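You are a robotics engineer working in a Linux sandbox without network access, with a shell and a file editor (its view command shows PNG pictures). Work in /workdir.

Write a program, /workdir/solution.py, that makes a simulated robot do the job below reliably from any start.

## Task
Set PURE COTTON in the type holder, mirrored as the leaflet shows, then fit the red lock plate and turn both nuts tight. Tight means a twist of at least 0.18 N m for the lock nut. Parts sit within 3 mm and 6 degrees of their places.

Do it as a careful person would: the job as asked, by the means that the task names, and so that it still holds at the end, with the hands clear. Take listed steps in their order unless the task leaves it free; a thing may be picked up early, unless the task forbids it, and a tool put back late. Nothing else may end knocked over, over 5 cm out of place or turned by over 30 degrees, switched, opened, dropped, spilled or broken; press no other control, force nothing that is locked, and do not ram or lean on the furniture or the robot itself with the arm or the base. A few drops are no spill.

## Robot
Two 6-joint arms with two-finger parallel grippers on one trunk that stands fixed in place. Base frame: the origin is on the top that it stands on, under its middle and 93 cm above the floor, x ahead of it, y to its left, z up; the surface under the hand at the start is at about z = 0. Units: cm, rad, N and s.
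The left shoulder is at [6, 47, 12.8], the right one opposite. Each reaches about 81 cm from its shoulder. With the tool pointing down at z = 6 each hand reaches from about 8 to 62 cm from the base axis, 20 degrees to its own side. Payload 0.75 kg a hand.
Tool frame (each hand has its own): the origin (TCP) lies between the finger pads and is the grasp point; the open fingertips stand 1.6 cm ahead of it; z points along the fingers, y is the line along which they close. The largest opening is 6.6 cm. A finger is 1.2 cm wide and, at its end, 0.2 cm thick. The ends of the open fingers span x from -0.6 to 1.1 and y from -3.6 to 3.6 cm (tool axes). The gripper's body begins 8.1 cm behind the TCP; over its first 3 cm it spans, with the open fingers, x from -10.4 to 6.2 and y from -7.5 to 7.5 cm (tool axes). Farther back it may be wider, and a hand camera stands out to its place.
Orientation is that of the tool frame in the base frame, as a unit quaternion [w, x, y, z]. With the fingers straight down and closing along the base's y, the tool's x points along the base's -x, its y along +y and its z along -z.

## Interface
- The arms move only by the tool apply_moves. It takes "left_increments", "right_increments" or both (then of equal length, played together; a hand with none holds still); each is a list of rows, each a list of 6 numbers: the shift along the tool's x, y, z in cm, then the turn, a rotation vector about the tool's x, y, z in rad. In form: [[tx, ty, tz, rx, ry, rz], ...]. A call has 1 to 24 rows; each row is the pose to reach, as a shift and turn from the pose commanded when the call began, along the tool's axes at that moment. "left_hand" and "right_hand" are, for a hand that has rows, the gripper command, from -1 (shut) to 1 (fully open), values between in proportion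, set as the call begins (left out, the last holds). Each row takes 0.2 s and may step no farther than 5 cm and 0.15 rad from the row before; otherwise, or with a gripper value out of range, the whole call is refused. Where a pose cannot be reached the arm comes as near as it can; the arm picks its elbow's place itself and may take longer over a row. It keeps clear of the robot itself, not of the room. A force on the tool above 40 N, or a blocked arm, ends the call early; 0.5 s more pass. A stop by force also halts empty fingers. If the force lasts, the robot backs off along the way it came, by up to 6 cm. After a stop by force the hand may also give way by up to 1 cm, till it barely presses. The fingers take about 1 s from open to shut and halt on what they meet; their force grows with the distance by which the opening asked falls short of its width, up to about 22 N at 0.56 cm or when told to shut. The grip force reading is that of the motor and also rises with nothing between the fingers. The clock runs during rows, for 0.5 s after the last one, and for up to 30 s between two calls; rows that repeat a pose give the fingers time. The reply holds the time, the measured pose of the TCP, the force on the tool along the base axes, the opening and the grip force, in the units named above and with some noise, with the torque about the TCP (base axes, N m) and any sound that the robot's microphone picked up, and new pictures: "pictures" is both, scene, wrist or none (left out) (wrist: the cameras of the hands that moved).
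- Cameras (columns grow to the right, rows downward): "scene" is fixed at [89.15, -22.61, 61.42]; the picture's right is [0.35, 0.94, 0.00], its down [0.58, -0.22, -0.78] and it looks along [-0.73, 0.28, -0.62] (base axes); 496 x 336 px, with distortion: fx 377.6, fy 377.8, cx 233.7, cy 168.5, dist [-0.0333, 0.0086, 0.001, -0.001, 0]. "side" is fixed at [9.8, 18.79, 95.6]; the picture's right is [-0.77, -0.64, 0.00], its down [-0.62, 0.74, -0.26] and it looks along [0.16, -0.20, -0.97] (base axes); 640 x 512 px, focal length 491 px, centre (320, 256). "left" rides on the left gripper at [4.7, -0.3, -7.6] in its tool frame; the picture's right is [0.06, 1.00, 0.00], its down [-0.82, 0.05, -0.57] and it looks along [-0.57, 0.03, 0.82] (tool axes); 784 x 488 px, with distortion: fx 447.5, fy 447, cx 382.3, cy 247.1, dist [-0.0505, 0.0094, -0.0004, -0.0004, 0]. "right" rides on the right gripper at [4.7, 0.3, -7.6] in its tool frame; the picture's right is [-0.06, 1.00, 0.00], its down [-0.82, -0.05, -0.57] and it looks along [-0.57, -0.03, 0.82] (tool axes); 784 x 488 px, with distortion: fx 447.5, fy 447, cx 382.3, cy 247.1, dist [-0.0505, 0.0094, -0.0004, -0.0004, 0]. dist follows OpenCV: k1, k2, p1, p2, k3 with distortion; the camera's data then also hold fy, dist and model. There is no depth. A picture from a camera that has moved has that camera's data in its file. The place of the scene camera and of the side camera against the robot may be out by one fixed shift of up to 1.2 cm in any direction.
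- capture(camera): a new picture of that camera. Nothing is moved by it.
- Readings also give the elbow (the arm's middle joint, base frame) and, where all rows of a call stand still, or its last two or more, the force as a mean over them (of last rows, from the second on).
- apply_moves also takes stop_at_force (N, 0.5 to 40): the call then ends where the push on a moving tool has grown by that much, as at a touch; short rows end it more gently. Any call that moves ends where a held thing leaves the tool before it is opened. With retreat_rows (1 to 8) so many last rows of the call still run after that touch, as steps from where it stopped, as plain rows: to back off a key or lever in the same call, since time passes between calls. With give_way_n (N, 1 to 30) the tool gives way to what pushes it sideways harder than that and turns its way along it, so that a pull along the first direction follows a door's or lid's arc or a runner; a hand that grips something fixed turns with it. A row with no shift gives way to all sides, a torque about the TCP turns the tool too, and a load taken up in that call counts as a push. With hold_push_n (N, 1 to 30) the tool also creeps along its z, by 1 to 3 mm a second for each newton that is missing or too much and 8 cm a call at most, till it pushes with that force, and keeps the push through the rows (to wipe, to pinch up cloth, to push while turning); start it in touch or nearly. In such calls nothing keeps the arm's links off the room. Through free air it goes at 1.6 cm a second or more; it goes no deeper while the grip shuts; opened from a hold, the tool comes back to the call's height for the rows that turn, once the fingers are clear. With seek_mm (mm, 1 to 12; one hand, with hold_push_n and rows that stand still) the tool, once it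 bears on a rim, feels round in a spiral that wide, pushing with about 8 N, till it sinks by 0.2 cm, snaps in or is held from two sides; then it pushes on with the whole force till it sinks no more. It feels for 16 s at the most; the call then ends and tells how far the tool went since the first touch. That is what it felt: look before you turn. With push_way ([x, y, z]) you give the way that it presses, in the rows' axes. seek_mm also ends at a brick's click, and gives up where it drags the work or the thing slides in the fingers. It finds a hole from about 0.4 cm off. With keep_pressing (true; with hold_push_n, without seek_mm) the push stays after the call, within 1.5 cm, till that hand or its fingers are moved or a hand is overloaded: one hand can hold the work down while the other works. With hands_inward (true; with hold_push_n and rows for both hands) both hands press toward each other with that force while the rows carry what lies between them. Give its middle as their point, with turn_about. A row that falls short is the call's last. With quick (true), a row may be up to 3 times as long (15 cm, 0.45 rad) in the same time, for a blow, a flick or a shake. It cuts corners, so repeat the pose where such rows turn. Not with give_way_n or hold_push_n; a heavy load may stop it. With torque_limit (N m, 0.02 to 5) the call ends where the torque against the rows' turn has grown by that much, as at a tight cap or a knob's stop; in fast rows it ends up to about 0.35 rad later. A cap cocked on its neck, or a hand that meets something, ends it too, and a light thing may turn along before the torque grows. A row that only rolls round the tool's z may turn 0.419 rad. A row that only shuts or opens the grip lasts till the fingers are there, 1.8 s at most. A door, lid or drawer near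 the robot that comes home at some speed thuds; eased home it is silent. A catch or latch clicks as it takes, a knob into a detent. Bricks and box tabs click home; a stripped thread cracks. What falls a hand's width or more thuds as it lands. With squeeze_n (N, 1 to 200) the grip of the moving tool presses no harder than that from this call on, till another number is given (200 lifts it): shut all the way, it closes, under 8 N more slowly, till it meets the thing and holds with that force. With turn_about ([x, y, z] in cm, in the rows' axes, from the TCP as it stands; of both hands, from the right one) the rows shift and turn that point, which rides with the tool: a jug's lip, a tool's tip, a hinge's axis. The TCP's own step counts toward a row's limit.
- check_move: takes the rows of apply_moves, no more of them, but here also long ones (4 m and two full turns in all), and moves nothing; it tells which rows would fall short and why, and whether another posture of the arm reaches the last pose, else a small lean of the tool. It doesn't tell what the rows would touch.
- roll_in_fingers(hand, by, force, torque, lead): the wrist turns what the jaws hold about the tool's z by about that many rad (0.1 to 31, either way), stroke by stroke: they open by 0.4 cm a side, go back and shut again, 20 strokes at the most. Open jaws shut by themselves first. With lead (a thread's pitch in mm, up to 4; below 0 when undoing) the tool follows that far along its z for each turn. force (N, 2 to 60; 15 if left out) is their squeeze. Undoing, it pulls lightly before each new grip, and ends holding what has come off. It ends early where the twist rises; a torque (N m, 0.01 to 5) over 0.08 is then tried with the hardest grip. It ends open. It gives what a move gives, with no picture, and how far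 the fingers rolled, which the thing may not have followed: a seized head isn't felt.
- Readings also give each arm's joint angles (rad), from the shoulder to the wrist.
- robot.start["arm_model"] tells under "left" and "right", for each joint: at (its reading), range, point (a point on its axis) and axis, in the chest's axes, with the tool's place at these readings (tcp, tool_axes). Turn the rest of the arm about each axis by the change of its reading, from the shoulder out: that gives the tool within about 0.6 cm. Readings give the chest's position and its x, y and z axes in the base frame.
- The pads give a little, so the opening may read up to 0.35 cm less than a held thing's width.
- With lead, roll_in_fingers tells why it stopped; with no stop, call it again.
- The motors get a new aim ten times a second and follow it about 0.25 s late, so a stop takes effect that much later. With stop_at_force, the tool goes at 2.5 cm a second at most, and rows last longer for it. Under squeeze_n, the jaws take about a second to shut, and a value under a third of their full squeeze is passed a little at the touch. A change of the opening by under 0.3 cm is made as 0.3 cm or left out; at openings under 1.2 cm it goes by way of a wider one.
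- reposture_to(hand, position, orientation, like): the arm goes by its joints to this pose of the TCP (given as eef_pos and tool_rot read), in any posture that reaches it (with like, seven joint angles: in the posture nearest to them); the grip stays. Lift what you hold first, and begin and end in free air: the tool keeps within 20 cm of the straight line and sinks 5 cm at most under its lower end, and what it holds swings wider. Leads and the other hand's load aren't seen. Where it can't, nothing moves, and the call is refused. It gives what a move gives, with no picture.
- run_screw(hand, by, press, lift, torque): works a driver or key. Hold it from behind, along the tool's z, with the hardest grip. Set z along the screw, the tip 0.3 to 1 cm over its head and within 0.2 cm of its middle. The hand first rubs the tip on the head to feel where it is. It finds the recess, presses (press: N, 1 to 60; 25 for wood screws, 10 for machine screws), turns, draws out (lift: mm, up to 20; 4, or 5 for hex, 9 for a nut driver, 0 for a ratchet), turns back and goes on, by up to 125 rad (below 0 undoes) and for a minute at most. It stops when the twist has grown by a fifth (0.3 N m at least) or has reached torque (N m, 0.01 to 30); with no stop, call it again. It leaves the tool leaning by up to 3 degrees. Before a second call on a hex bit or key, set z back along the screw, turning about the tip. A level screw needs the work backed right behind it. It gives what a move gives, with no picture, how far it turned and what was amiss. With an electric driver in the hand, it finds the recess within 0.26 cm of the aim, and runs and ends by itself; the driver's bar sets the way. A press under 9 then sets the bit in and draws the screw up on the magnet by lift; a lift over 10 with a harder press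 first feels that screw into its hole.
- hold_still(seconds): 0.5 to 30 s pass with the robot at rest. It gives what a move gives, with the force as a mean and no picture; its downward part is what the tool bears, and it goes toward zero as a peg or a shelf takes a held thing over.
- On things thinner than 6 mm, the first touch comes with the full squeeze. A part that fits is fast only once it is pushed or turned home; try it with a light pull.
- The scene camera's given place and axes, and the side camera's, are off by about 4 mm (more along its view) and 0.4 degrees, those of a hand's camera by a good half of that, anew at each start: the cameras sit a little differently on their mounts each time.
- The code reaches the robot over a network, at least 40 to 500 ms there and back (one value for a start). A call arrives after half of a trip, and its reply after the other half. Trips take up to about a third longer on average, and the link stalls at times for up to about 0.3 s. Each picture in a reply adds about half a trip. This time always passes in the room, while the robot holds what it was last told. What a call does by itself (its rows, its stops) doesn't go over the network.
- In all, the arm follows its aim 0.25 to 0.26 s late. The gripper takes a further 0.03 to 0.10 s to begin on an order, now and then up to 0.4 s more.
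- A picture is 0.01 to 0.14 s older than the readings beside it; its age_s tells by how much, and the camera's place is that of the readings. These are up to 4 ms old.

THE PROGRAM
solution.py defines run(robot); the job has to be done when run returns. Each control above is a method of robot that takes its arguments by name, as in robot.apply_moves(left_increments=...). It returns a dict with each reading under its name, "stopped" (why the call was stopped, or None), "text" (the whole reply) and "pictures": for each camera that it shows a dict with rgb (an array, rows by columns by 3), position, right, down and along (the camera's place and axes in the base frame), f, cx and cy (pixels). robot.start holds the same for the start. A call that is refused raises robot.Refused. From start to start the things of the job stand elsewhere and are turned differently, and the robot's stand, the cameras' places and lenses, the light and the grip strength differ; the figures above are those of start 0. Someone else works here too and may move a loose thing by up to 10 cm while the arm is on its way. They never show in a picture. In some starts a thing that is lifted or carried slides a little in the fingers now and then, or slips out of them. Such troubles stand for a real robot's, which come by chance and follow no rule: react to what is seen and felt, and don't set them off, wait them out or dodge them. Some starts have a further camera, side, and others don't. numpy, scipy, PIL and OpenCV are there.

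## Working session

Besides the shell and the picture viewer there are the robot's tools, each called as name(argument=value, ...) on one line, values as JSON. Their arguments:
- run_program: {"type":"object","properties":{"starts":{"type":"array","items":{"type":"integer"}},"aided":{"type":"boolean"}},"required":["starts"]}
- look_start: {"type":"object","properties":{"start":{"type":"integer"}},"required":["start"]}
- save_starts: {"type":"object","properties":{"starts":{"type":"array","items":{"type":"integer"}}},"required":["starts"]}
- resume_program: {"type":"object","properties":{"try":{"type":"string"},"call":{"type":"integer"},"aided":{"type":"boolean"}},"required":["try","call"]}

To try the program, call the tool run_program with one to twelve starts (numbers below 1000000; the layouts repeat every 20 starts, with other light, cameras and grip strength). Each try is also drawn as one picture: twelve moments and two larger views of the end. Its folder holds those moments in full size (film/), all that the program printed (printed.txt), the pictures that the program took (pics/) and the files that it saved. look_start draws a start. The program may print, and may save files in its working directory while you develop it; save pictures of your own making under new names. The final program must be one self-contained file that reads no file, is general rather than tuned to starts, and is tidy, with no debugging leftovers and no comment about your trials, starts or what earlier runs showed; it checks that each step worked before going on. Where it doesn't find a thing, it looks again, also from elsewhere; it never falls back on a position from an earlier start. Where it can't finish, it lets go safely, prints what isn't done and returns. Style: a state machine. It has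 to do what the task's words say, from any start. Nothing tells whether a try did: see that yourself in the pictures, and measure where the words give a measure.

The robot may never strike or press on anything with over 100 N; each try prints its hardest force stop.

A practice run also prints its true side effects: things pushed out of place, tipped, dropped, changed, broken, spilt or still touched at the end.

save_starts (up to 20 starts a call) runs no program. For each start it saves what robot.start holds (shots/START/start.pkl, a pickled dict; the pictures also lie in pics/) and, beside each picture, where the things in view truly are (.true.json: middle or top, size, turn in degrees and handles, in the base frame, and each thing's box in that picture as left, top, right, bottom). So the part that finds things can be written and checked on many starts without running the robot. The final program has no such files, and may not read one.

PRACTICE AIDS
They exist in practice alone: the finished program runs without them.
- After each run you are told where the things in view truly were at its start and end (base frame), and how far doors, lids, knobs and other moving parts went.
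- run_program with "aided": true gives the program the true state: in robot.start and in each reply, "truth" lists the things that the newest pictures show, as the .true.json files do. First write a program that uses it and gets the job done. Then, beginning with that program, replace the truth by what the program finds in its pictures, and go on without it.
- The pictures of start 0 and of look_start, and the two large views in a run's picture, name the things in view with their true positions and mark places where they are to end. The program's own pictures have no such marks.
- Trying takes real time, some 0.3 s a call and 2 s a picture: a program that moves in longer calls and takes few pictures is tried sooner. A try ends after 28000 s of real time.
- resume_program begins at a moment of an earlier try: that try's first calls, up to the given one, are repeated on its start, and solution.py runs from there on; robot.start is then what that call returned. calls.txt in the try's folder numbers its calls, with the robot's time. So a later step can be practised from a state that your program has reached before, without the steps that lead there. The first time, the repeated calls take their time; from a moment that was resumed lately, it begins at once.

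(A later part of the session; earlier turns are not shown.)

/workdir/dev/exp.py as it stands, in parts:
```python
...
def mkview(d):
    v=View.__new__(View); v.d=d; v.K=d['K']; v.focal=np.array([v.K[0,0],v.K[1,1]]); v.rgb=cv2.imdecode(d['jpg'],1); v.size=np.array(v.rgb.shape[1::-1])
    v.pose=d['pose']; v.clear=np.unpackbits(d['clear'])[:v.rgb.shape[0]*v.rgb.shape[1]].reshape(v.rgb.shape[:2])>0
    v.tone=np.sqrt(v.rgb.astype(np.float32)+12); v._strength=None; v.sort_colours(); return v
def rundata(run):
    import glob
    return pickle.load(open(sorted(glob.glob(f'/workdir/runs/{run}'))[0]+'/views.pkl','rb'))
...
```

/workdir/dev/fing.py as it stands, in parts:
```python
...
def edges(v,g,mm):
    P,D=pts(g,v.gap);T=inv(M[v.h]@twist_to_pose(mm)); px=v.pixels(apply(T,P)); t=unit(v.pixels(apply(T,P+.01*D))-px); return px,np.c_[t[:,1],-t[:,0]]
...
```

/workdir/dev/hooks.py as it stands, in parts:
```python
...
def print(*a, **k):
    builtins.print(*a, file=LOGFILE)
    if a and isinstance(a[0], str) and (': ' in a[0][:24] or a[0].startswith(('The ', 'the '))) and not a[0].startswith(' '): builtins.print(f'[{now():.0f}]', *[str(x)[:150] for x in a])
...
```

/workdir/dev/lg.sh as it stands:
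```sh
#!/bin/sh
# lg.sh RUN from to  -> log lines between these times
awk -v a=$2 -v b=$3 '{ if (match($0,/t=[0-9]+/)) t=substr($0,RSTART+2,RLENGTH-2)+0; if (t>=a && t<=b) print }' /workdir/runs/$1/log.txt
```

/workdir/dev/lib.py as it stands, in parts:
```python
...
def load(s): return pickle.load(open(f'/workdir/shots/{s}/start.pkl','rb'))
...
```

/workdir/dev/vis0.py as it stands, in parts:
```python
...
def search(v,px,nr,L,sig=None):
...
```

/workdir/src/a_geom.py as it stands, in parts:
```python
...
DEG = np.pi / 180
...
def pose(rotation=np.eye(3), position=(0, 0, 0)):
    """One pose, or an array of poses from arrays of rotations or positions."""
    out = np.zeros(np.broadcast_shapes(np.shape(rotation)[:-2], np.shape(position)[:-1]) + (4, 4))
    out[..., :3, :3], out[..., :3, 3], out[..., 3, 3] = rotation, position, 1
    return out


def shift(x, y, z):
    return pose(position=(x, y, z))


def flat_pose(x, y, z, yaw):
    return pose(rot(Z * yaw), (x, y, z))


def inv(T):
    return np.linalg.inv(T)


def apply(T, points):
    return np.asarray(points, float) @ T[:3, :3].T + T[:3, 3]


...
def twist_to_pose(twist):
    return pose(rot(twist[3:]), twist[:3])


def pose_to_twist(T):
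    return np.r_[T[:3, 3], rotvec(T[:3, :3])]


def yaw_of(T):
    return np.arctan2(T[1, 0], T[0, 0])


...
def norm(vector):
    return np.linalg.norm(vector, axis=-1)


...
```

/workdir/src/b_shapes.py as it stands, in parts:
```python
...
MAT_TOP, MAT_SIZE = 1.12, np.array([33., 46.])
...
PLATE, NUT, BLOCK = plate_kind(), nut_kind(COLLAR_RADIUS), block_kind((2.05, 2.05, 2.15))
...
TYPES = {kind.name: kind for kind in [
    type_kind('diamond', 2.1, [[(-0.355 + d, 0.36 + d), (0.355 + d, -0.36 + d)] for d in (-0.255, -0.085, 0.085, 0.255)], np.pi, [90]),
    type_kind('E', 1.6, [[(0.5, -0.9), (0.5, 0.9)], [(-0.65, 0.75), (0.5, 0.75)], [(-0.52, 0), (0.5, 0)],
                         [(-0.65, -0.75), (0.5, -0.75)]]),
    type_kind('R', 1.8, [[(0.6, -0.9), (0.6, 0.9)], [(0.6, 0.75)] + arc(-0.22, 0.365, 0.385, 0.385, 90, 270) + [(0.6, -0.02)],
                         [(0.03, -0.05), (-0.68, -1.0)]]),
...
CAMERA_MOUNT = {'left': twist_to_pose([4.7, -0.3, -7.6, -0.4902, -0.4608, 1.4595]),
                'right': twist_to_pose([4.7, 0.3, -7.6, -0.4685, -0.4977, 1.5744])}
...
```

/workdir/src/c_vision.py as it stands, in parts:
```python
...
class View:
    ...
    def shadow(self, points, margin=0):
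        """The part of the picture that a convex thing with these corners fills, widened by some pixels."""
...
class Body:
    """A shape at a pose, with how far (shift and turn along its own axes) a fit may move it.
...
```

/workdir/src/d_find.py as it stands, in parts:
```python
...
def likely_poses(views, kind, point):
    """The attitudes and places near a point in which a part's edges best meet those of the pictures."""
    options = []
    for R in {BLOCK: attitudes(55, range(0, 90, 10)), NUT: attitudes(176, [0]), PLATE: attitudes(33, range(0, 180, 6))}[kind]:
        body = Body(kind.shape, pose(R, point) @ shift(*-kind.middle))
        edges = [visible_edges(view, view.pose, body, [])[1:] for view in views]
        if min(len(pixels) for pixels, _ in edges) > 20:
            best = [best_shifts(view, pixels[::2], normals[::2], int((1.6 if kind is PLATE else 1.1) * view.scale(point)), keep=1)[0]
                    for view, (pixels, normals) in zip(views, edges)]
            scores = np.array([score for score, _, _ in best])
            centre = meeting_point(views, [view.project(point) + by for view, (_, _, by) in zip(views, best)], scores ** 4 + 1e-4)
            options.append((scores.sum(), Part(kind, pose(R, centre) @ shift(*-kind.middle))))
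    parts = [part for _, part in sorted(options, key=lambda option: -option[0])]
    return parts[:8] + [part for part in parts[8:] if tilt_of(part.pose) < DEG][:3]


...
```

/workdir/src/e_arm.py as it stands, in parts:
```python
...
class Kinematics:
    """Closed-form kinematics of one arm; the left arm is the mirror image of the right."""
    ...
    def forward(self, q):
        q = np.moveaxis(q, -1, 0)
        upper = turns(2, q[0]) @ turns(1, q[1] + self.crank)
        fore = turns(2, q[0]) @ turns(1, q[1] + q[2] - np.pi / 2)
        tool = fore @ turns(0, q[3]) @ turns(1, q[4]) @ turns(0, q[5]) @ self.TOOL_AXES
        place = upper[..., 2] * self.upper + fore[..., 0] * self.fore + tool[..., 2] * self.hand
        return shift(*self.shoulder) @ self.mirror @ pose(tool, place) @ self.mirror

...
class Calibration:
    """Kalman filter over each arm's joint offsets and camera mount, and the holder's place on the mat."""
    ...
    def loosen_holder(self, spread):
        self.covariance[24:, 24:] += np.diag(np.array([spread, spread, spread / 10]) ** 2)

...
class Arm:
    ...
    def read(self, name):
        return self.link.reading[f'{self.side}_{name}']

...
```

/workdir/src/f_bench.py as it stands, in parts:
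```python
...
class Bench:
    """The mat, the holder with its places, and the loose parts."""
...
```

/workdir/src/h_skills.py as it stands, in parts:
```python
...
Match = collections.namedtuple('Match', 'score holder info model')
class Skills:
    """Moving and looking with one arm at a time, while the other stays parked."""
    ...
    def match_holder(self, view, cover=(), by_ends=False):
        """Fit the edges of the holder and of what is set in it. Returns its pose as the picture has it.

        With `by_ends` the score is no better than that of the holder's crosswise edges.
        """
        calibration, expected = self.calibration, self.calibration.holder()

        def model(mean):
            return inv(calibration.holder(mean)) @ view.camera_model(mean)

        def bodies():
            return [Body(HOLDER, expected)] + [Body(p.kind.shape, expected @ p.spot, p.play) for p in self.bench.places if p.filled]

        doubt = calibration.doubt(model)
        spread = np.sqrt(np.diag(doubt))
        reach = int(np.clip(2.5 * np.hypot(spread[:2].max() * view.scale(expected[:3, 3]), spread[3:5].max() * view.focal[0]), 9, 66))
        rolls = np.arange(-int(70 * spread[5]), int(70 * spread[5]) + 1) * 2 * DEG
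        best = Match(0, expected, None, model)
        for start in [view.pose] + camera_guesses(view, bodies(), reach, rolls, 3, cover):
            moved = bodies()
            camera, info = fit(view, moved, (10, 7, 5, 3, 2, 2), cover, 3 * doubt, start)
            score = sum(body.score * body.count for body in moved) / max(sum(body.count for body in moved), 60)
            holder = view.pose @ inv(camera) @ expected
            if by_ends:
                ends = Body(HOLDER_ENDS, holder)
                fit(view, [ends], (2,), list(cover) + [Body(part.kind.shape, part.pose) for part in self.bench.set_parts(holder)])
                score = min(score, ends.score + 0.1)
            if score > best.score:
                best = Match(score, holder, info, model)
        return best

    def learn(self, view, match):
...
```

View /workdir/view/a.png

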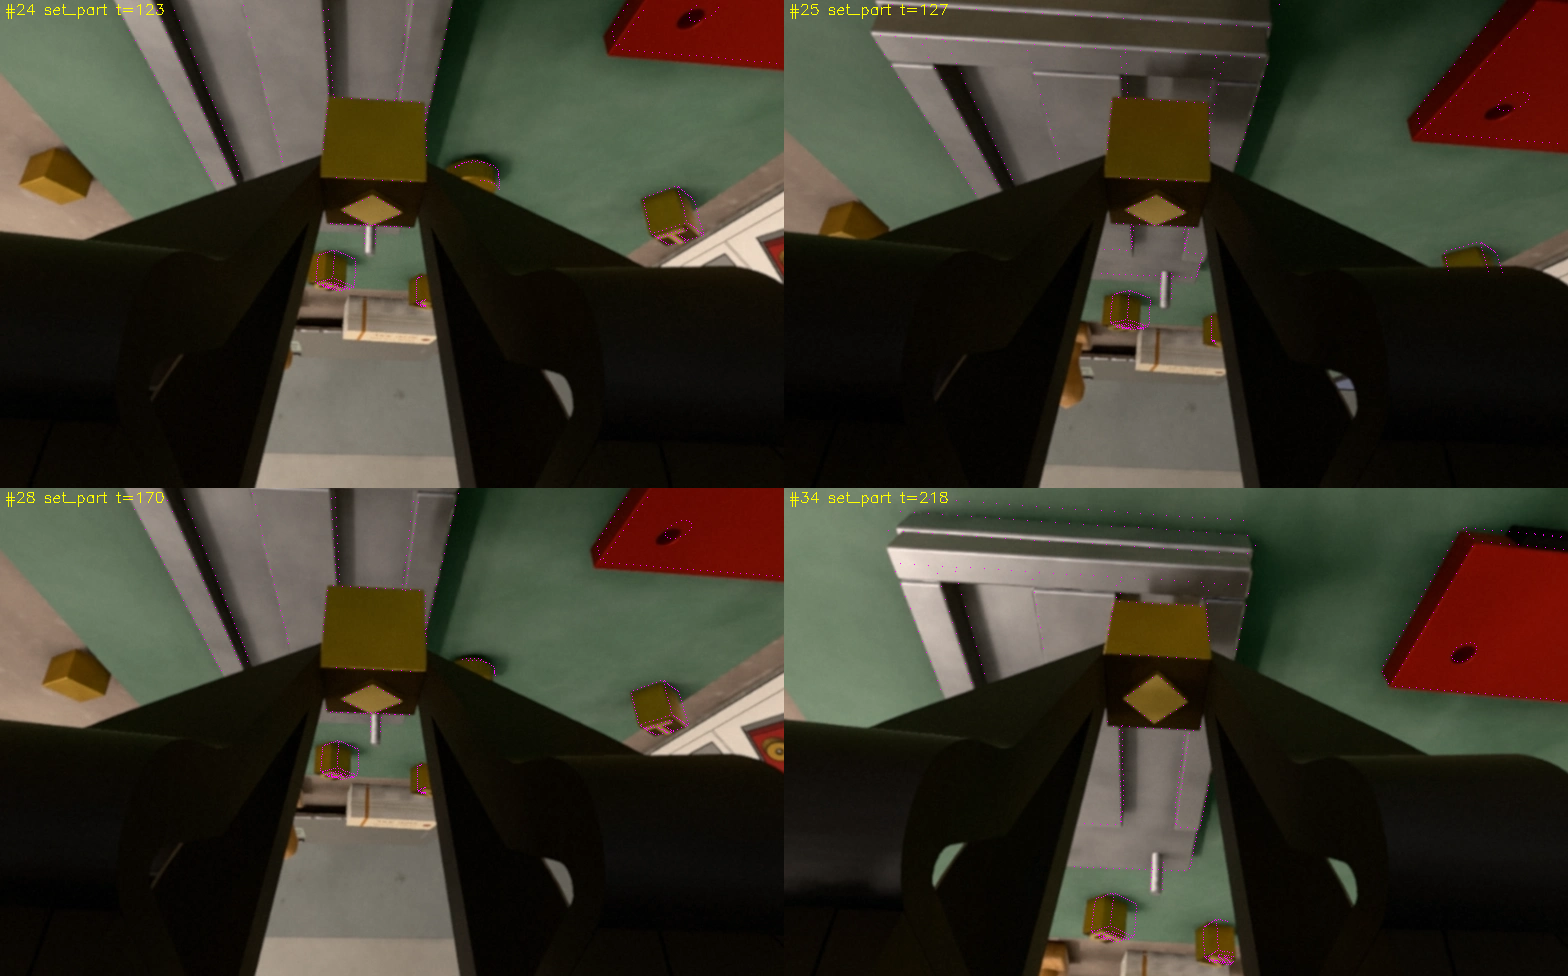

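```bash
cd /workdir/dev; sed -n 60,200p exp.py; grep -l "match_holder" *.py; ls ../runs
```

```text
    g=np.zeros((len(ys),len(xs),3)); g[...,axes[0]]=xs[None]; g[...,axes[1]]=ys[:,None]
    return v.sample(v.rgb,v.project(apply(T,g)))
def truth(s):
    import json
    return json.load(open(f'/workdir/shots/{s%20}/pics/000_scene.true.json'))['things']
def crop(v,c,r,sc): 
    c=np.round(c).astype(int); im=cv2.copyMakeBorder(v.rgb[:,:,::-1],r,r,r,r,0)[c[1]:c[1]+2*r,c[0]:c[0]+2*r]
    return cv2.resize(im,None,fx=sc,fy=sc,interpolation=cv2.INTER_CUBIC)
def kind(n): return TYPES['diamond'] if 'diamond' in n else TYPES[n[7].upper()] if 'type' in n else PLATE if 'plate' in n else NUT
def grip_pose(flip,pitch,h): return shift(0,0,h+.53*abs(np.sin(pitch*DEG)))@pose(toolR(180*flip,pitch))@shift(*-TIP)
def st(a,tag,target=None,r=None):
    T=a.tool; s=f"{tag} t={a.link.reading['time']:.1f} F={a.read('contact_force')} gap={a.gap} gf={a.read('grip_force')} lag={(a.read_pose()[:3,3]-a.command[:3,3])}"
    if target is not None: s+=f" err={T[:3,3]-target[:3,3]} {rotvec(T[:3,:3]@target[:3,:3].T)/DEG}"
    print(s,a.link.reading.get('stopped') or '')
def refine(v,k,T,spread,reach=24,cover=()):
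    b=Body(k.shape,T,spread); best=None
    for g in camera_guesses(v,[b],reach,keep=3,cover=cover):
        M=v.pose@inv(g)@T; bb=Body(k.shape,pose(T[:3,:3],np.r_[M[:2,3],T[2,3]]),spread); fit(v,[bb],None,(6,4,3,2),cover=cover)
        if best is None or bb.score>best.score: best=bb
    return best
def mkview(d):
    v=View.__new__(View); v.d=d; v.K=d['K']; v.focal=np.array([v.K[0,0],v.K[1,1]]); v.rgb=cv2.imdecode(d['jpg'],1); v.size=np.array(v.rgb.shape[1::-1])
    v.pose=d['pose']; v.clear=np.unpackbits(d['clear'])[:v.rgb.shape[0]*v.rgb.shape[1]].reshape(v.rgb.shape[:2])>0
    v.tone=np.sqrt(v.rgb.astype(np.float32)+12); v._strength=None; v.sort_colours(); return v
def rundata(run):
    import glob
    return pickle.load(open(sorted(glob.glob(f'/workdir/runs/{run}'))[0]+'/views.pkl','rb'))
class Lazy:
    def __init__(s,D): s.D=D; s.c={}
    def __len__(s): return len(s.D)
    def __getitem__(s,i):
        if i>=len(s.D): raise IndexError
        if i not in s.c:
            if len(s.c)>90: s.c.clear()
            s.c[i]=mkview(s.D[i])
        return s.c[i]
def runviews(run): return Lazy(rundata(run))
hooks.py
x3.py
002_start1
003_start1
004_start1
005_start13
006_start13
007_start13
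008_start13
009_start13
010_start13
011_start13
012_start13
013_start0
013_start17
013_start9
014_start2
015_start2
016_start10
016_start13
017_start10
018_start2
019_start18
020_start100
020_start101
020_start103
020_start104
020_start106
020_start107
020_start108
020_start109
020_start111
020_start114
020_start117
020_start118
021_start121
021_start123
022_start121
022_start123
023_start120
023_start124
024_start126
024_start127
024_start128
024_start129
024_start131
024_start134
025_start122
025_start125
025_start130
025_start132
025_start133
025_start135
025_start136
025_start137
025_start138
025_start139
025_start141
025_start143
026_start139
026_start159
027_start102
027_start110
030_start144
030_start145
030_start146
030_start147
030_start148
030_start149
031_start160
031_start161
031_start162
031_start163
031_start164
031_start165
031_start166
031_start167
031_start168
031_start179
032_start150
032_start151
032_start152
032_start163
033_start153
033_start154
033_start163
034_start169
034_start170
034_start171
034_start172
034_start173
034_start174
034_start175
034_start176
034_start177
034_start178
```

```bash
cd /workdir/dev; cat > t53.py <<'E'
import re,glob,sys
for f in sorted(glob.glob('/workdir/runs/03[14]*/log.txt')):
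    st='';n=0;out=[]
    for l in open(f):
        if re.match(r'[a-z_]+ t=',l): st=l.split()[0]
        m=re.search(r'look #(\d+)',l)
        if m: i=m.group(1)
        m=re.search(r'holder (\S+) off \[(.*?)\]',l)
        if m and st not in('find_holder','calibrate'):
            o=list(map(float,m.group(2).split())); n+=1
            if abs(o[0])>.33 or abs(o[1])>.33: out.append(f'#{i}{st[:5]} s{m.group(1)} {o[0]},{o[1]}')
    print(f.split('/')[-2],n,' | '.join(out))
E
python3 t53.py
```

```text
031_start160 91 
031_start161 89 
031_start162 85 
031_start163 100 
031_start164 87 
031_start165 88 #39set_p s0.81 -0.35,0.02
031_start166 90 
031_start167 88 
031_start168 91 
031_start179 96 
034_start169 86 
034_start170 87 
034_start171 92 #32set_p s0.87 0.4,0.08
034_start172 89 #31set_p s0.79 -0.35,-0.12
034_start173 94 
034_start174 85 
034_start175 93 #24set_p s0.75 -0.74,-0.17 | #26set_p s0.77 -0.55,0.01 | #28set_p s0.78 -0.39,0.03 | #29set_p s0.64 0.4,-0.05 | #34set_p s0.58 0.46,-0.04 | #111run_n s0.85 0.38,-0.19
034_start176 86 
034_start177 87 
034_start178 87 
```

```bash
cd /workdir/dev; cat > t54.py <<'E'
from exp import *
st=load(0)
KINDS={**TYPES,'lock plate':PLATE,'lock nut':NUT,'type':BLOCK}
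def setup(d,prior=None):
    v=mkview(d); s=Skills.__new__(Skills); s.calibration=c=Calibration(); c.mean,c.covariance=d['cal'][0].copy(),d['cal'][1].copy()
    if prior is not None: c.mean[24:]=prior[0,3],prior[1,3],yaw_of(prior)
    s.bench=Bench(d['mat'],c)
    for p,(n,T,f) in zip(s.bench.places,d['places']): p.spot,p.filled=T,f
    K=Kinematics(d['side'],st); first=0 if d['side']=='left' else 12
    base=lambda m: K.forward(d['q']+m[first:first+6])@CAMERA_MOUNT[d['side']]@twist_to_pose(m[first+6:first+12])
    fix=v.pose@inv(base(c.mean)); v.camera_model=lambda m: fix@base(m)
    cover=[Body(KINDS[d['load'][0]].shape,inv(d['mount'])@d['seen_load'],held=True)] if 'seen_load' in d else []
    return s,v,cover
def trueH(d):
    t=next((t for t in d['truth'] or [] if 'holder' in t['name']),None)
    return t and flat_pose(*t['centre'][:2],MAT_TOP,t['yaw']*DEG)
if __name__=='__main__':
  for run in sorted(glob.glob('/workdir/runs/'+sys.argv[1])):
    D=rundata(run.split('/')[-1]); I=[i for i,d in enumerate(D) if d['state']=='set_part' and not any(f for _,_,f in d['places']) and 'seen_holder' in d and trueH(d) is not None]
    ref=next(d for d in D if d['state']=='release'); err=(ref['seen_holder']-trueH(ref))[:3,3]
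    out=[]
    for i in I:
        d=D[i]; H=shift(*err)@trueH(d); H[:3,:3]=ref['seen_holder'][:3,:3]; H[2,3]=MAT_TOP; row=[]
        for dx in (0,-.45,.45):
            s,v,cover=setup(d,H@shift(dx,0,0)); s.calibration.loosen_holder(.2); m=s.match_holder(v,cover)
            row.append('%+.2f(%.0f)'%((inv(H)@m.holder)[0,3],100*m.score))
        out.append(f'#{i} '+' '.join(row))
    print(run[-3:],' | '.join(out))
E
python3 t54.py '03[14]*'
```

```text
160 #23 +0.08(75) +0.06(73) +0.09(74) | #24 +0.03(79) +0.02(79) +0.04(79) | #25 +0.09(71) -0.71(69) +0.12(72)
161 #23 +0.04(88) +0.04(87) +0.05(88) | #24 +0.07(82) -0.70(81) +0.08(81) | #25 +0.05(79) -0.02(82) +0.07(84)
162 #22 -0.02(88) -0.02(88) -0.02(88) | #23 -0.07(83) -0.07(83) -0.07(83) | #24 -0.06(82) -0.05(82) -0.06(83)
163 #23 -0.09(73) -0.21(70) -0.08(74) | #24 -0.16(73) -0.19(74) -0.07(73) | #25 +0.03(65) -0.11(65) +0.03(64)
164 #23 -0.13(83) -0.13(83) -0.12(81) | #24 +0.05(69) -0.21(68) -0.05(80) | #25 -0.04(75) -0.24(60) -0.04(75)
165 #22 +0.01(85) -0.42(85) +0.09(81) | #23 +0.08(80) -0.43(85) +0.10(79) | #24 +0.04(80) -0.04(81) +0.14(82)
166 #23 -0.04(88) -0.11(89) +0.03(84) | #24 -0.13(80) -0.15(83) +0.44(64) | #25 -0.03(76) -0.03(76) +0.68(75)
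167 #23 +0.07(73) -0.01(76) -0.02(79) | #24 +0.03(69) -0.05(76) -0.07(78) | #25 -0.03(73) +0.03(64) -0.03(73)
168 #23 +0.01(84) -0.40(79) +0.01(83) | #24 +0.03(84) -0.46(84) +0.04(84) | #25 +0.08(81) -0.44(71) +0.14(79)
179 #23 +0.05(79) -0.11(75) +0.10(78) | #24 -0.03(73) +0.06(68) -0.03(73) | #25 +0.01(69) +0.06(65) +0.09(66)
169 #23 -0.01(83) -0.01(83) -0.01(83) | #24 -0.01(81) +0.07(78) -0.01(81) | #25 -0.04(78) -0.04(78) -0.04(78)
170 #21 +0.02(72) -0.06(79) -0.07(79) | #22 -0.01(79) -0.01(79) -0.01(79) | #23 -0.01(78) +0.08(73) -0.01(78)
171 #23 +0.01(85) -0.40(79) +0.02(85) | #24 -0.00(84) -0.36(85) +0.10(84) | #25 -0.11(83) -0.12(83) +0.25(78)
172 #24 +0.00(83) -0.42(77) +0.01(83) | #25 -0.04(85) -0.42(85) +0.07(80) | #26 +0.02(87) +0.02(87) +0.02(85)
173 #23 +0.03(92) +0.02(93) +0.03(92) | #24 -0.05(88) -0.45(88) +0.08(86) | #25 -0.07(86) -0.08(87) +0.06(86)
174 #23 -0.00(84) -0.39(80) -0.00(84) | #24 +0.04(83) -0.41(82) +0.31(77) | #25 +0.06(85) +0.03(80) +0.33(80)
175 #24 -0.74(75) -0.90(76) +0.11(76) | #25 +0.06(72) -0.67(68) +0.17(69) | #26 -0.69(76) -0.86(78) +0.10(76) | #27 +0.04(65) -0.81(60) +0.01(68) | #28 +0.12(76) -1.09(77) +0.22(75) | #29 +0.03(69) -0.79(64) +0.07(68) | #33 +0.04(82) -0.75(70) +0.04(82) | #34 +0.08(72) +0.07(70) +0.08(73) | #35 +0.03(71) +0.03(71) +0.04(71)
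176 #23 -0.05(80) +0.02(70) +0.04(74) | #24 -0.03(76) -0.04(81) -0.04(81) | #25 -0.02(73) +0.08(60) -0.02(73)
177 #23 -0.08(84) -0.08(84) -0.08(84) | #24 -0.05(81) -0.06(76) -0.05(80) | #25 -0.06(78) -0.07(75) -0.06(80)
178 #23 +0.01(75) +0.02(75) +0.01(75) | #24 -0.02(70) -0.02(71) -0.02(70) | #25 +0.04(79) +0.04(79) +0.03(80)
```

```bash
cd /workdir; python3 - <<'E'
def sub(f,a,b):
    s=open(f).read(); assert s.count(a)==1,(f,a,s.count(a)); open(f,'w').write(s.replace(a,b))
f='src/h_skills.py'
sub(f,'''        best = Match(0, expected, None, model)
''','''        options = []
''')
sub(f,'''            if score > best.score:
                best = Match(score, holder, info, model)
        return best
''','''            change = pose_to_twist(inv(view.pose) @ camera)
            options.append((score - 0.005 * change @ np.linalg.solve(doubt, change), Match(score, holder, info, model)))
        return max(options, key=lambda option: option[0])[1]
''')
sub(f,'''        With `by_ends` the score is no better than that of the holder's crosswise edges.
''','''        Of fits that are nearly as good, the one nearest to what was expected is taken.
        With `by_ends` the score is no better than that of the holder's crosswise edges.
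''')
E
cd dev; python3 t54.py '034*'; cat > t55.py <<'E'
from t54 import *
# replay all recorded holder matches, compare with what was recorded
for run in sorted(glob.glob('/workdir/runs/'+sys.argv[1])):
    D=rundata(run.split('/')[-1]); out=[]; n=0
    for i,d in enumerate(D):
        if 'seen_holder' in d and d['state'] not in('find_holder',) and (d['state']=='calibrate' or i%2):
            s,v,cover=setup(d); cal=d['state']=='calibrate'
            if not cal: s.calibration.loosen_holder(.2)
            m=s.match_holder(v,cover,cal); e=pose_to_twist(inv(d['seen_holder'])@m.holder); n+=1
            if norm(e[:3])>.2: out.append(f"#{i}{d['state'][:5]} {e[:3]} {m.score:.2f}")
    print(run[-3:],n,' | '.join(out))
E
python3 t55.py '034*'
```

```text
169 #23 -0.01(83) -0.01(83) -0.01(83) | #24 -0.01(81) +0.07(78) -0.01(81) | #25 -0.04(78) -0.04(78) -0.04(78)
170 #21 +0.02(72) -0.06(79) -0.07(79) | #22 -0.01(79) -0.01(79) -0.01(79) | #23 -0.01(78) +0.08(73) -0.01(78)
171 #23 +0.01(85) -0.40(79) +0.02(85) | #24 -0.00(84) -0.36(85) +0.10(84) | #25 -0.11(83) -0.12(83) +0.25(78)
172 #24 +0.00(83) -0.42(77) +0.01(83) | #25 -0.04(85) -0.42(85) +0.07(80) | #26 +0.02(87) +0.02(87) +0.02(85)
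173 #23 +0.03(92) +0.02(93) +0.03(92) | #24 -0.05(88) -0.45(88) +0.08(86) | #25 -0.07(86) -0.08(87) +0.06(86)
174 #23 -0.00(84) -0.39(80) -0.00(84) | #24 +0.04(83) -0.41(82) +0.31(77) | #25 +0.06(85) +0.03(80) +0.33(80)
175 #24 -0.74(75) -0.90(76) +0.11(76) | #25 +0.06(72) -0.67(68) +0.17(69) | #26 -0.69(76) -0.86(78) +0.10(76) | #27 +0.04(65) -0.81(60) +0.01(68) | #28 +0.12(76) -1.09(77) +0.22(75) | #29 +0.03(69) -0.79(64) +0.07(68) | #33 +0.04(82) -0.75(70) +0.04(82) | #34 +0.08(72) +0.07(70) +0.08(73) | #35 +0.03(71) +0.03(71) +0.04(71)
176 #23 -0.05(80) -0.17(69) +0.04(74) | #24 -0.03(76) -0.04(81) -0.04(81) | #25 -0.02(73) +0.08(60) -0.02(73)
177 #23 -0.08(84) -0.08(84) -0.08(84) | #24 -0.05(81) -0.06(76) -0.05(80) | #25 -0.06(78) -0.07(75) -0.06(80)
178 #23 +0.01(75) +0.02(75) +0.01(75) | #24 -0.02(70) -0.02(71) -0.02(70) | #25 +0.04(79) +0.04(79) +0.03(80)
169 53 
170 54 
171 57 
172 54 
173 58 
174 53 
175 57 
176 52 
177 53 
178 54 
```

```bash
cd /workdir; bash dev/lg.sh 034_start173 80 125 | cut -c1-150; echo ......; bash dev/lg.sh 034_start173 890 945 | cut -c1-170; echo ......;  bash dev/lg.sh 034_start172 320 365 | cut -c1-150
```

```text
   look #18 left t=80
      holder 0.86 off [ 0.12  0.17 -0.07  0.02 -0.01 -0.02] at [25.62 -2.43] -31.7 true [25.7, -2.6] -32.0
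survey t=80 cpu=8 left
   look #19 left t=83
   look #20 left t=86
   mat [32.25 -4.25] 0.0 parts 18
      T@[26.69 18.42  2.26]y-154t0
      ?type@[ 42.18 -32.8    1.08]y0t0
      E@[ 22.14 -15.51   2.28]y88t0
      diamond@[17.66 11.66  2.28]y-141t0
      P@[43.33 -3.49  2.28]y-54t0
      N@[ 48.61 -10.23   2.26]y30t0
      lock plate@[41.89  2.59  1.7 ]y-90t0
      O@[ 43.74 -24.69   2.27]y66t0
      lock nut@[ 45.46 -19.76   1.79]y-0t0
      ?type@[ 39.08 -34.44   1.07]y0t0
      ?type@[ 31.42 -29.7    1.07]y0t0
      T@[ 19.51 -26.63   2.24]y159t0
      R@[ 20.4  -22.59   2.26]y-11t0
      U@[ 31.9  -15.62   2.23]y151t0
      ?type@[ 23.03 -32.42   1.07]y0t0
      O@[48.2  11.21  2.25]y-0t0
      C@[37.02 10.55  2.28]y103t0
      lock nut@[41.46 12.    1.77]y-0t0
approach t=86 cpu=10 left
   left diamond@[17.66 11.66  2.28]y-141t0 -> place tooltilt 0 open 4.2 cost 0.9
   look #21 left t=92
      searched 0.89 n97 moved [-0.   -0.01 -0.03 -0.2  -0.26  0.09]
      confirm diamond@[17.64 11.53  2.24]y39t1
go_down t=92 cpu=10 left
         nudge miss [-0.08  0.03 -0.04]  F [2. 0. 0.] t=94
         nudge miss [0.04 0.   0.01]  F [ 1. -1.  1.] t=96
        steer [0.04 0.   0.01]
         nudge miss [ 0.    0.03 -0.09]  F [-0.  1. -0.] t=98
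        steer [ 0.    0.03 -0.09]
pick t=98 cpu=10 left
         shut gap 0.0 gf 16.0
pick: the part was not gripped
recover t=100 cpu=10 left
         nudge miss [-0.07  0.02 -0.45]  F [ 2. -3. -2.] t=104
approach t=104 cpu=11 left
   right N@[ 48.61 -10.23   2.26]y30t0 -> place tooltilt 0 open 4.2 cost 6.8
   look #22 right t=116
      searched 0.95 n130 moved [ 0.03 -0.01  0.09 -0.03 -0.1  -0.1 ]
      confirm N@[ 48.41 -10.2    2.45]y29t0
go_down t=116 cpu=11 right
         nudge miss [ 0.1  -0.08 -0.04]  F [-1. -4. -1.] t=118
         nudge miss [-0.    0.03 -0.03]  F [ -3. -10.  -4.] t=120
        steer [-0.    0.03 -0.03]
         nudge miss [-0.15  0.06 -0.17]  F [-1. -3. -2.] t=122
        steer [-0.15  0.06 -0.17]
pick t=122 cpu=11 right
         shut gap 2.13 gf 21.9
         nudge miss [0.02 0.07 0.03]  F [ -4. -13.  -5.] t=125
set_part t=125 cpu=11 right
......
   look #118 left t=895
      searched 0.79 n90 moved [-0.05  0.04  0.13  0.15  0.14 -0.  ]
      searched 0.48 n137 moved [-0.04 -0.03 -0.35 -0.13  0.12  0.  ]
      confirm lock nut@[41.42 12.01  1.94]y0t0
go_down t=895 cpu=71 left
         nudge miss [-0.07 -0.19  0.01]  F [-9.  3. -4.] t=897
         nudge miss [ 0.15 -0.05  0.14]  F [-2.  0. -0.] t=899
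        steer [ 0.15 -0.05  0.14]
         nudge miss [-0.06 -0.01 -0.16]  F [ 8. -1.  1.] t=901
        steer [-0.06 -0.01 -0.16]
pick t=901 cpu=71 left
         shut gap 2.36 gf 22.0
         nudge miss [-0.22 -0.02 -0.54]  F [-5.  1. -4.] t=904
set_part t=904 cpu=71 left
   look #119 left t=907
      load 0.76 n60 vs plan [ 0.02 -0.02  0.17  1.44  0.6  -0.  ] gap 2.36
      holder 0.72 off [ 0.11 -0.12  0.08 -0.07  0.55  0.59] at [25.27 -2.53] -32.4 true [25.5, -2.5] -33.0
         nudge miss [ 0.07 -0.08 -0.14]  F [ 9. -6.  1.] t=910
        steer [ 0.07 -0.08 -0.14]
   look #120 left t=910
      load 0.77 n58 vs plan [ 0.02 -0.01  0.17  1.69  1.02  0.  ] gap 2.36
      holder 0.72 off [ 0.09 -0.06  0.17  0.    0.03 -0.02] at [25.31 -2.63] -32.4 true [25.5, -2.5] -33.0
         nudge miss [ 0.17  0.13 -0.28]  F [11. -6.  1.] t=911
         nudge miss [-0.05  0.11 -0.04]  F [ 6. -2. -1.] t=913
         nudge miss [ 0.04 -0.04  0.01] trim F [ 1. -0. -2.] t=914
        steer [-0.02 -0.03 -0.02]
         nudge miss [-0.09  0.    0.17]  F [ 1. -1. -1.] t=916
        steer [-0.09  0.    0.17]
   look #121 left t=916
      load 0.82 n58 vs plan [0.   0.01 0.2  1.85 1.3  0.  ] gap 2.36
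      holder 0.75 off [-0.02  0.09  0.14  0.13  0.8  -0.19] at [25.34 -2.54] -32.6 true [25.5, -2.5] -33.0
set_part: the lock nut has not gone in
recover t=916 cpu=72 left
         nudge miss [-0.12  0.11 -0.22]  F [-8.  6. -5.] t=920
choose_for_load t=920 cpu=72 left
set_part t=920 cpu=72 left
   look #122 left t=921
      load 0.79 n58 vs plan [ 0.04 -0.05 -0.05 -0.35 -0.28  0.  ] gap 2.36
      holder 0.76 off [-0.04  0.03  0.08 -0.25  0.24 -0.11] at [25.32 -2.5 ] -32.7 true [25.5, -2.5] -33.0
         nudge miss [-0.09 -0.08 -0.1 ]  F [-13.   8.  -4.] t=924
        steer [-0.09 -0.08 -0.1 ]
   look #123 left t=924
      load 0.79 n58 vs plan [ 0.01 -0.01 -0.01 -0.16 -0.04 -0.  ] gap 2.36
      holder 0.73 off [ 0.01 -0.06  0.07  0.1   0.3   0.34] at [25.3  -2.55] -32.4 true [25.5, -2.5] -33.0
         nudge miss [ 0.16  0.01 -0.03]  F [-3.  3. -2.] t=926
         nudge miss [0.04 0.07 0.  ] trim F [-3.  3. -2.] t=928
         nudge miss [ 0.07 -0.06  0.02] trim F [ 3. -2. -1.] t=929
         nudge miss [0.01 0.   0.06] trim F [-6.  4. -2.] t=930
        steer [0.02 0.   0.  ]
         nudge miss [ 0.01 -0.02  0.04]  F [ 0.  2. -4.] t=932
        steer [ 0.01 -0.02  0.04]
   look #124 left t=932
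      load 0.79 n59 vs plan [ 0.01 -0.   -0.03  0.9   1.03 -0.  ] gap 2.36
      holder 0.74 off [ 0.03  0.03  0.17  0.06  0.8  -0.26] at [25.34 -2.54] -32.6 true [25.4, -2.5] -33.0
release t=932 cpu=73 left
         nudge miss [ 0.04 -0.09 -0.44]  F [-0.  0. -2.] t=936
   look #125 left t=938
      holder 0.77 off [-0.04 -0.02  0.12  0.01  0.02  0.13] at [25.3  -2.54] -32.5 true [25.4, -2.5] -33.0
      place lock nut 0.74 n89 off [-0.    0.01  0.71 -0.12  0.04 -0.  ]
reach_nut t=938 cpu=74 left
   look #126 left t=943
      holder 0.76 off [-0.04  0.05  0.11  0.84  0.61 -0.76] at [25.29 -2.47] -33.2 true [25.4, -2.5] -33.0
......
         nudge miss [-0.02  0.02 -0.22]  F [-0. -1. -1.] t=323
   look #50 left t=325
      holder 0.75 off [ 0.01 -0.05  0.1  -0.02  0.36  0.01] at [33.29  0.97] -90.2 true [33.9, 0.9] -90.0
      place O 0.89 n94 off [ 0.28  0.   -0.01 -0.03 -0.95  0.41]
approach t=325 cpu=23 left
   left T@[26.25  9.13  2.27]y-91t0 -> place tooltilt 20 open 3.3 cost 5.7
   look #51 left t=329
      searched 0.93 n68 moved [ 0.    0.    0.04  0.01 -0.01 -0.06]
      confirm T@[26.18  9.16  2.34]y-90t0
approach t=329 cpu=23 left
   left T@[26.18  9.16  2.34]y-90t0 -> place tooltilt 0 open 3.3 cost 3.7
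   look #52 left t=332
      searched 0.95 n103 moved [-0.01  0.    0.04  0.19 -0.01  0.03]
      confirm T@[26.22  9.03  2.35]y-90t0
go_down t=332 cpu=24 left
         nudge miss [-0.15  0.08  0.13]  F [-4. -2. -1.] t=335
         nudge miss [-0.04  0.08 -0.11]  F [ 3.  1. -0.] t=336
        steer [-0.04  0.08 -0.11]
         nudge miss [ 0.14 -0.09 -0.  ]  F [ 0. -0. -2.] t=338
        steer [ 0.14 -0.09 -0.  ]
pick t=338 cpu=24 left
         shut gap 0.0 gf 22.1
pick: the part was not gripped
recover t=340 cpu=24 left
         nudge miss [ 0.05  0.04 -0.13]  F [ 5.  2. -0.] t=345
approach t=345 cpu=24 left
   right U@[ 22.73 -15.69   2.19]y-11t0 -> place tooltilt 10 open 4.2 cost 6.6
   look #53 right t=353
      searched 0.89 n103 moved [ 0.01  0.   -0.05 -0.03 -0.09 -0.17]
      confirm U@[ 22.85 -15.36   2.19]y-11t0
go_down t=353 cpu=25 right
         nudge miss [ 0.13 -0.05 -0.03]  F [ 6. -4. -2.] t=356
         nudge miss [-0.13  0.19 -0.06]  F [ 3. -3. -2.] t=357
         nudge miss [-0.08  0.03 -0.  ] trim F [-2.  1.  0.] t=359
        steer [-0.21  0.04 -0.02]
         nudge miss [ 0.16 -0.14 -0.04]  F [ 7. -5. -2.] t=361
         nudge miss [-0.09  0.03  0.04] trim F [ 1. -0.  0.] t=362
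        steer [-0.09 -0.11  0.  ]
pick t=362 cpu=25 right
         shut gap 2.12 gf 27.9
```

```bash
cd /workdir/dev; cat > t56.py <<'E'
from t54 import *
D=rundata('034_start175')
for i in (24,26,28):
    d=D[i]; ref=next(d for d in D if d['state']=='release'); err=(ref['seen_holder']-trueH(ref))[:3,3]
    H=shift(*err)@trueH(d); H[:3,:3]=ref['seen_holder'][:3,:3]; H[2,3]=MAT_TOP
    for margin in (0,4,8,11):
        s,v,cover=setup(d,H); s.calibration.loosen_holder(.2)
        if margin: v.clear&=~v.shadow(apply(v.pose@cover[0].pose,KINDS[d['load'][0]].hull),margin)
        m=s.match_holder(v,cover); print(i,margin,pose_to_twist(inv(H)@m.holder)[:3],m.score)
E
python3 t56.py; cat > t57.py <<'E'
import re,glob,numpy as np
for f in sorted(glob.glob('/workdir/runs/03[14]*/log.txt')):
    L=open(f).read().split('\n'); last=max(i for i,l in enumerate(L) if l.startswith('check_holder'))
    P=[(re.search(r'place (.*?) \d',l).group(1)[:2],list(map(float,re.search(r'\[(.*?)\]',l).group(1).split()))) for l in L[last:] if 'place ' in l and 'off' in l]
    R=[float(re.search(r'\[(.*?)\]',l).group(1).split()[0]) for l in L if 'place ' in l and 'off' in l and 'lock' not in l]
    print(f.split('/')[-2],' '.join(f'{n}{o[0]:+.2f}' for n,o in P),'| max ever',max(R),'yaw',max(abs(o[5]) for n,o in P))
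E
python3 t57.py; sed -n 132,183p ../src/b_shapes.py
```

```text
24 0 [-0.74 -0.13 -0.07] 0.7533114699061634
24 4 [-0.03 -0.12 -0.01] 0.7643294700006197
24 8 [-0.02 -0.12 -0.01] 0.7767383807631756
24 11 [ 0.02 -0.12 -0.  ] 0.7820418797082599
26 0 [-0.69 -0.15 -0.06] 0.761467009781707
26 4 [-0.   -0.14 -0.01] 0.7632924641454644
26 8 [-0.   -0.14 -0.  ] 0.7712175239304588
26 11 [ 0.01 -0.14 -0.  ] 0.7718145601839917
28 0 [ 0.12 -0.1  -0.01] 0.7621532507900469
28 4 [ 0.07 -0.1   0.  ] 0.7621859583259136
28 8 [ 0.11 -0.1  -0.  ] 0.7670393332077514
28 11 [ 0.02 -0.1   0.01] 0.778393251284932
031_start160 di+0.00 E-0.00 R+0.01 U-0.02 N+0.00 O+0.02 T+0.00 T-0.01 P-0.02 di-0.03 O+0.02 C+0.08 lo-0.03 lo+0.00 lo-0.01 | max ever 0.21 yaw 0.78
031_start161 di+0.02 E-0.00 R+0.00 U-0.02 N+0.01 O+0.02 T+0.01 T+0.00 P-0.01 di-0.00 O+0.05 C+0.15 lo+0.01 lo-0.02 lo-0.02 | max ever 0.17 yaw 0.47
031_start162 di+0.00 E-0.01 R+0.00 U-0.02 N+0.01 O+0.04 T+0.04 T+0.02 P-0.03 di-0.02 O+0.06 C+0.10 lo-0.01 lo-0.02 lo-0.02 | max ever 0.1 yaw 0.36
031_start163 di-0.01 E-0.02 R+0.00 U-0.01 N-0.00 O+0.02 T+0.03 T+0.02 P-0.03 di-0.03 O+0.06 C+0.12 C+0.08 lo-0.00 lo+0.00 | max ever 0.17 yaw 0.51
031_start164 di+0.01 E+0.01 R+0.00 U-0.01 N+0.01 O+0.03 T+0.02 T+0.01 P-0.02 di+0.03 O+0.05 C+0.07 lo+0.02 lo-0.03 lo-0.02 | max ever 0.15 yaw 0.57
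031_start165 di+0.02 E+0.02 R+0.02 U-0.00 N+0.03 O+0.06 T+0.04 T+0.03 P-0.01 di+0.00 O+0.06 C+0.27 lo-0.03 lo-0.03 lo-0.02 | max ever 0.27 yaw 0.95
031_start166 di+0.01 E-0.01 R+0.01 U-0.01 N+0.03 O+0.05 T+0.03 T+0.02 P+0.00 di+0.01 O+0.03 C+0.07 lo-0.01 lo-0.18 lo-0.02 | max ever 0.2 yaw 0.46
031_start167 di-0.04 E-0.05 R-0.04 U-0.05 N-0.03 O+0.06 T+0.09 T+0.10 P-0.03 di+0.04 O+0.11 C+0.29 lo-0.05 lo-0.18 lo-0.03 | max ever 0.29 yaw 0.81
031_start168 di-0.02 E+0.00 R+0.03 U-0.00 N+0.02 O+0.05 T+0.04 T+0.03 P-0.02 di-0.02 O+0.05 C+0.18 lo+0.00 lo-0.03 lo-0.01 | max ever 0.23 yaw 0.73
031_start179 di+0.01 E+0.01 R+0.03 U-0.17 U-0.01 N+0.02 O+0.04 T+0.03 T+0.02 P+0.00 di-0.00 O+0.06 C+0.08 lo-0.01 lo-0.02 lo-0.02 | max ever 0.27 yaw 0.62
034_start169 di+0.02 E+0.02 R-0.02 U-0.02 N+0.02 O+0.03 T+0.01 T+0.00 P-0.02 di+0.01 O+0.05 C+0.11 lo+0.00 lo-0.02 lo-0.16 | max ever 0.18 yaw 2.13
034_start170 di+0.02 E-0.02 R-0.01 U-0.01 N+0.04 O+0.04 T+0.03 T+0.02 P-0.03 di+0.04 O+0.02 C+0.09 lo-0.02 lo-0.02 lo-0.01 | max ever 0.23 yaw 0.56
034_start171 di+0.00 E-0.02 R+0.00 U-0.01 N+0.02 O+0.04 T+0.02 T+0.01 P-0.02 di+0.06 O+0.03 C+0.07 lo+0.00 lo-0.19 lo-0.01 | max ever 0.21 yaw 0.47
034_start172 di+0.02 E+0.00 R+0.00 U-0.01 N+0.00 O+0.03 T+0.02 T+0.02 P-0.02 di+0.00 O+0.05 C+0.13 lo+0.02 lo-0.01 lo-0.02 | max ever 0.28 yaw 0.7
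034_start173 di+0.04 E-0.02 R+0.01 U-0.01 N+0.03 O+0.05 T+0.01 T+0.01 P-0.00 di-0.01 O+0.06 C+0.19 lo-0.02 lo+0.00 lo-0.04 | max ever 0.19 yaw 0.47
034_start174 di+0.02 E+0.01 R+0.01 U-0.01 N-0.01 O+0.02 T+0.03 T+0.01 P+0.00 di+0.06 O+0.04 C+0.19 lo+0.01 lo+0.00 lo-0.09 | max ever 0.19 yaw 0.8
034_start175 di+0.01 E+0.00 R+0.02 U+0.00 N+0.03 O+0.06 T+0.04 T+0.03 P-0.00 di+0.00 O+0.03 C+0.10 lo-0.01 lo-0.17 lo-0.01 | max ever 0.21 yaw 0.88
034_start176 di+0.02 E+0.02 R+0.01 U-0.01 N+0.01 O+0.03 T+0.01 T+0.01 P-0.01 di-0.01 O+0.05 C+0.06 lo+0.02 lo-0.02 lo-0.02 | max ever 0.19 yaw 0.24
034_start177 di+0.01 E-0.01 R+0.01 U+0.00 N+0.02 O+0.05 T+0.04 T+0.03 P-0.01 di-0.02 O+0.05 C+0.08 lo+0.03 lo-0.01 lo-0.01 | max ever 0.2 yaw 0.36
034_start178 di+0.04 E-0.04 R-0.02 U-0.03 N+0.02 O+0.03 T+0.03 T+0.02 P-0.05 di+0.01 O+0.04 C+0.06 lo-0.04 lo-0.01 lo-0.03 | max ever 0.19 yaw 0.45
MAT_TOP, MAT_SIZE = 1.12, np.array([33., 46.])
TYPE_BODY, TYPE_SHOULDER, TYPE_HEIGHT, PLATE_HOLE_X, COLLAR_RADIUS = 2.2, 2.12, 2.3, 0.9, 0.89

# The holder's x runs from its end wall to its studs; heights count from its underside.
FLOOR, RAIL, WALL_X, RAIL_END, ROW_Y = 1.0, 1.9, -8.0, 3.32, 2.257
STUD_X, STUD_Y, STUD_TOP = 7.16, 2.81, 3.1
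HOLDER_SIZE = np.array([17.76, 9.2])
HOLDER, HOLDER_ENDS = holder_shape(True), holder_shape(False)
PLATE, NUT, BLOCK = plate_kind(), nut_kind(COLLAR_RADIUS), block_kind((2.05, 2.05, 2.15))
NUT_COLLAR = Shape(rings=[(0 * Z, COLLAR_RADIUS, 28)])

# The mirrored glyphs, as the middle lines of their strokes.
TYPES = {kind.name: kind for kind in [
    type_kind('diamond', 2.1, [[(-0.355 + d, 0.36 + d), (0.355 + d, -0.36 + d)] for d in (-0.255, -0.085, 0.085, 0.255)], np.pi, [90]),
    type_kind('E', 1.6, [[(0.5, -0.9), (0.5, 0.9)], [(-0.65, 0.75), (0.5, 0.75)], [(-0.52, 0), (0.5, 0)],
                         [(-0.65, -0.75), (0.5, -0.75)]]),
    type_kind('R', 1.8, [[(0.6, -0.9), (0.6, 0.9)], [(0.6, 0.75)] + arc(-0.22, 0.365, 0.385, 0.385, 90, 270) + [(0.6, -0.02)],
                         [(0.03, -0.05), (-0.68, -1.0)]]),
    type_kind('U', 2.0, [[(-0.69, 0.9)] + arc(0, -0.15, 0.69, 0.6, 180, 360) + [(0.69, 0.9)]]),
    type_kind('P', 1.7, [[(0.55, -0.9), (0.55, 0.9)], [(0.55, 0.75)] + arc(-0.13, 0.33, 0.42, 0.42, 90, 270) + [(0.55, -0.09)]]),
    type_kind('N', 1.9, [[(-0.65, -0.9), (-0.65, 0.9)], [(0.65, -0.9), (0.65, 0.9)], [(-0.63, -0.87), (0.63, 0.87)]], np.pi),
    type_kind('O', 2.0, [arc(0, 0, 0.73, 0.75, -10, 190), arc(0, 0, 0.73, 0.75, 170, 370)], np.pi, range(15, 180, 15)),
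    type_kind('T', 1.7, [[(-0.7, 0.75), (0.7, 0.75)], [(0, -0.9), (0, 0.75)]]),
    type_kind('C', 1.8, [arc(-0.06, 0, 0.69, 0.75, -135, 135)])]}

# Each row from the holder's end wall toward the studs, and the side of the holder that it is on.
ROWS = [(['diamond', 'E', 'R', 'U', 'P', 'diamond'], 1), (list('NOTTOC'), -1)]

# In the tool frame. A finger's y is counted outward from its pad.
TIP = np.array([0.3, 0, 1.62])
CAMERA_MOUNT = {'left': twist_to_pose([4.7, -0.3, -7.6, -0.4902, -0.4608, 1.4595]),
                'right': twist_to_pose([4.7, 0.3, -7.6, -0.4685, -0.4977, 1.5744])}
FINGER_EDGES = np.array([[(0.88, 0.31, 1.38), (1.42, 1.43, -1.3)], [(0.55, 0, 1.63), (-0.05, 0, 1.57)],
                         [(-0.34, 0.04, 1.05), (-2.12, 0.52, -4)]])
FINGER_SOLIDS = [np.array([(0.85, 0, 1.65), (0.85, 0.25, 1.6), (-0.22, 0, 1.6), (1.88, 2.35, -3.5), (1.9, 0.25, -3.5),
                           (-2.3, 0.55, -4.6), (-2.3, 3, -4.6), (1.5, 0.4, -5.5)]),
                 corners((0, 0.7, -6), (2.2, 3.7, -4.05))]
# Points on the fingers, and on the side of the hand's body that faces the work.
FINGER_POINTS = np.array([np.add(tip, t * np.subtract(root, tip)) for t in (0, 0.1, 0.22, 0.4, 0.6, 0.8, 1) for tip, root in [
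    ((0.85, 0, 1.62), (1.9, 0.25, -3.5)), ((0.85, 0.25, 1.62), (1.9, 2.35, -3.5)),
    ((-0.25, 0, 1.62), (-2.1, 0.5, -3.5)), ((-0.25, 0.25, 1.62), (-2.1, 2.5, -3.5))]])
BODY_POINTS = np.vstack([grid((-2.2, 0, 2.2), (-5.5, -2.8, 2.8, 5.5), [-4.2]), grid((-2, 2), np.linspace(-7.5, 7.5, 7), [-7.1]),
                         grid((4.4, 6.4), (-1.5, 1.5), [-7]), grid((-10.4,), (-2.5, 0, 2.5), (-9.5, -13)),
                         grid((-7.6,), (-2.5, 0, 2.5), [-8.7]), grid((-4.8,), (-2.5, 0, 2.5), [-7.9]),
                         grid((-4, 4), (-4, 4), (-12, -20))])


def on_fingers(points, gap):
    """Points of one finger as they stand on both at this opening."""
    return [(np.asarray(points) + (0, gap / 2, 0)) * (1, side, 1) for side in (1, -1)]
```

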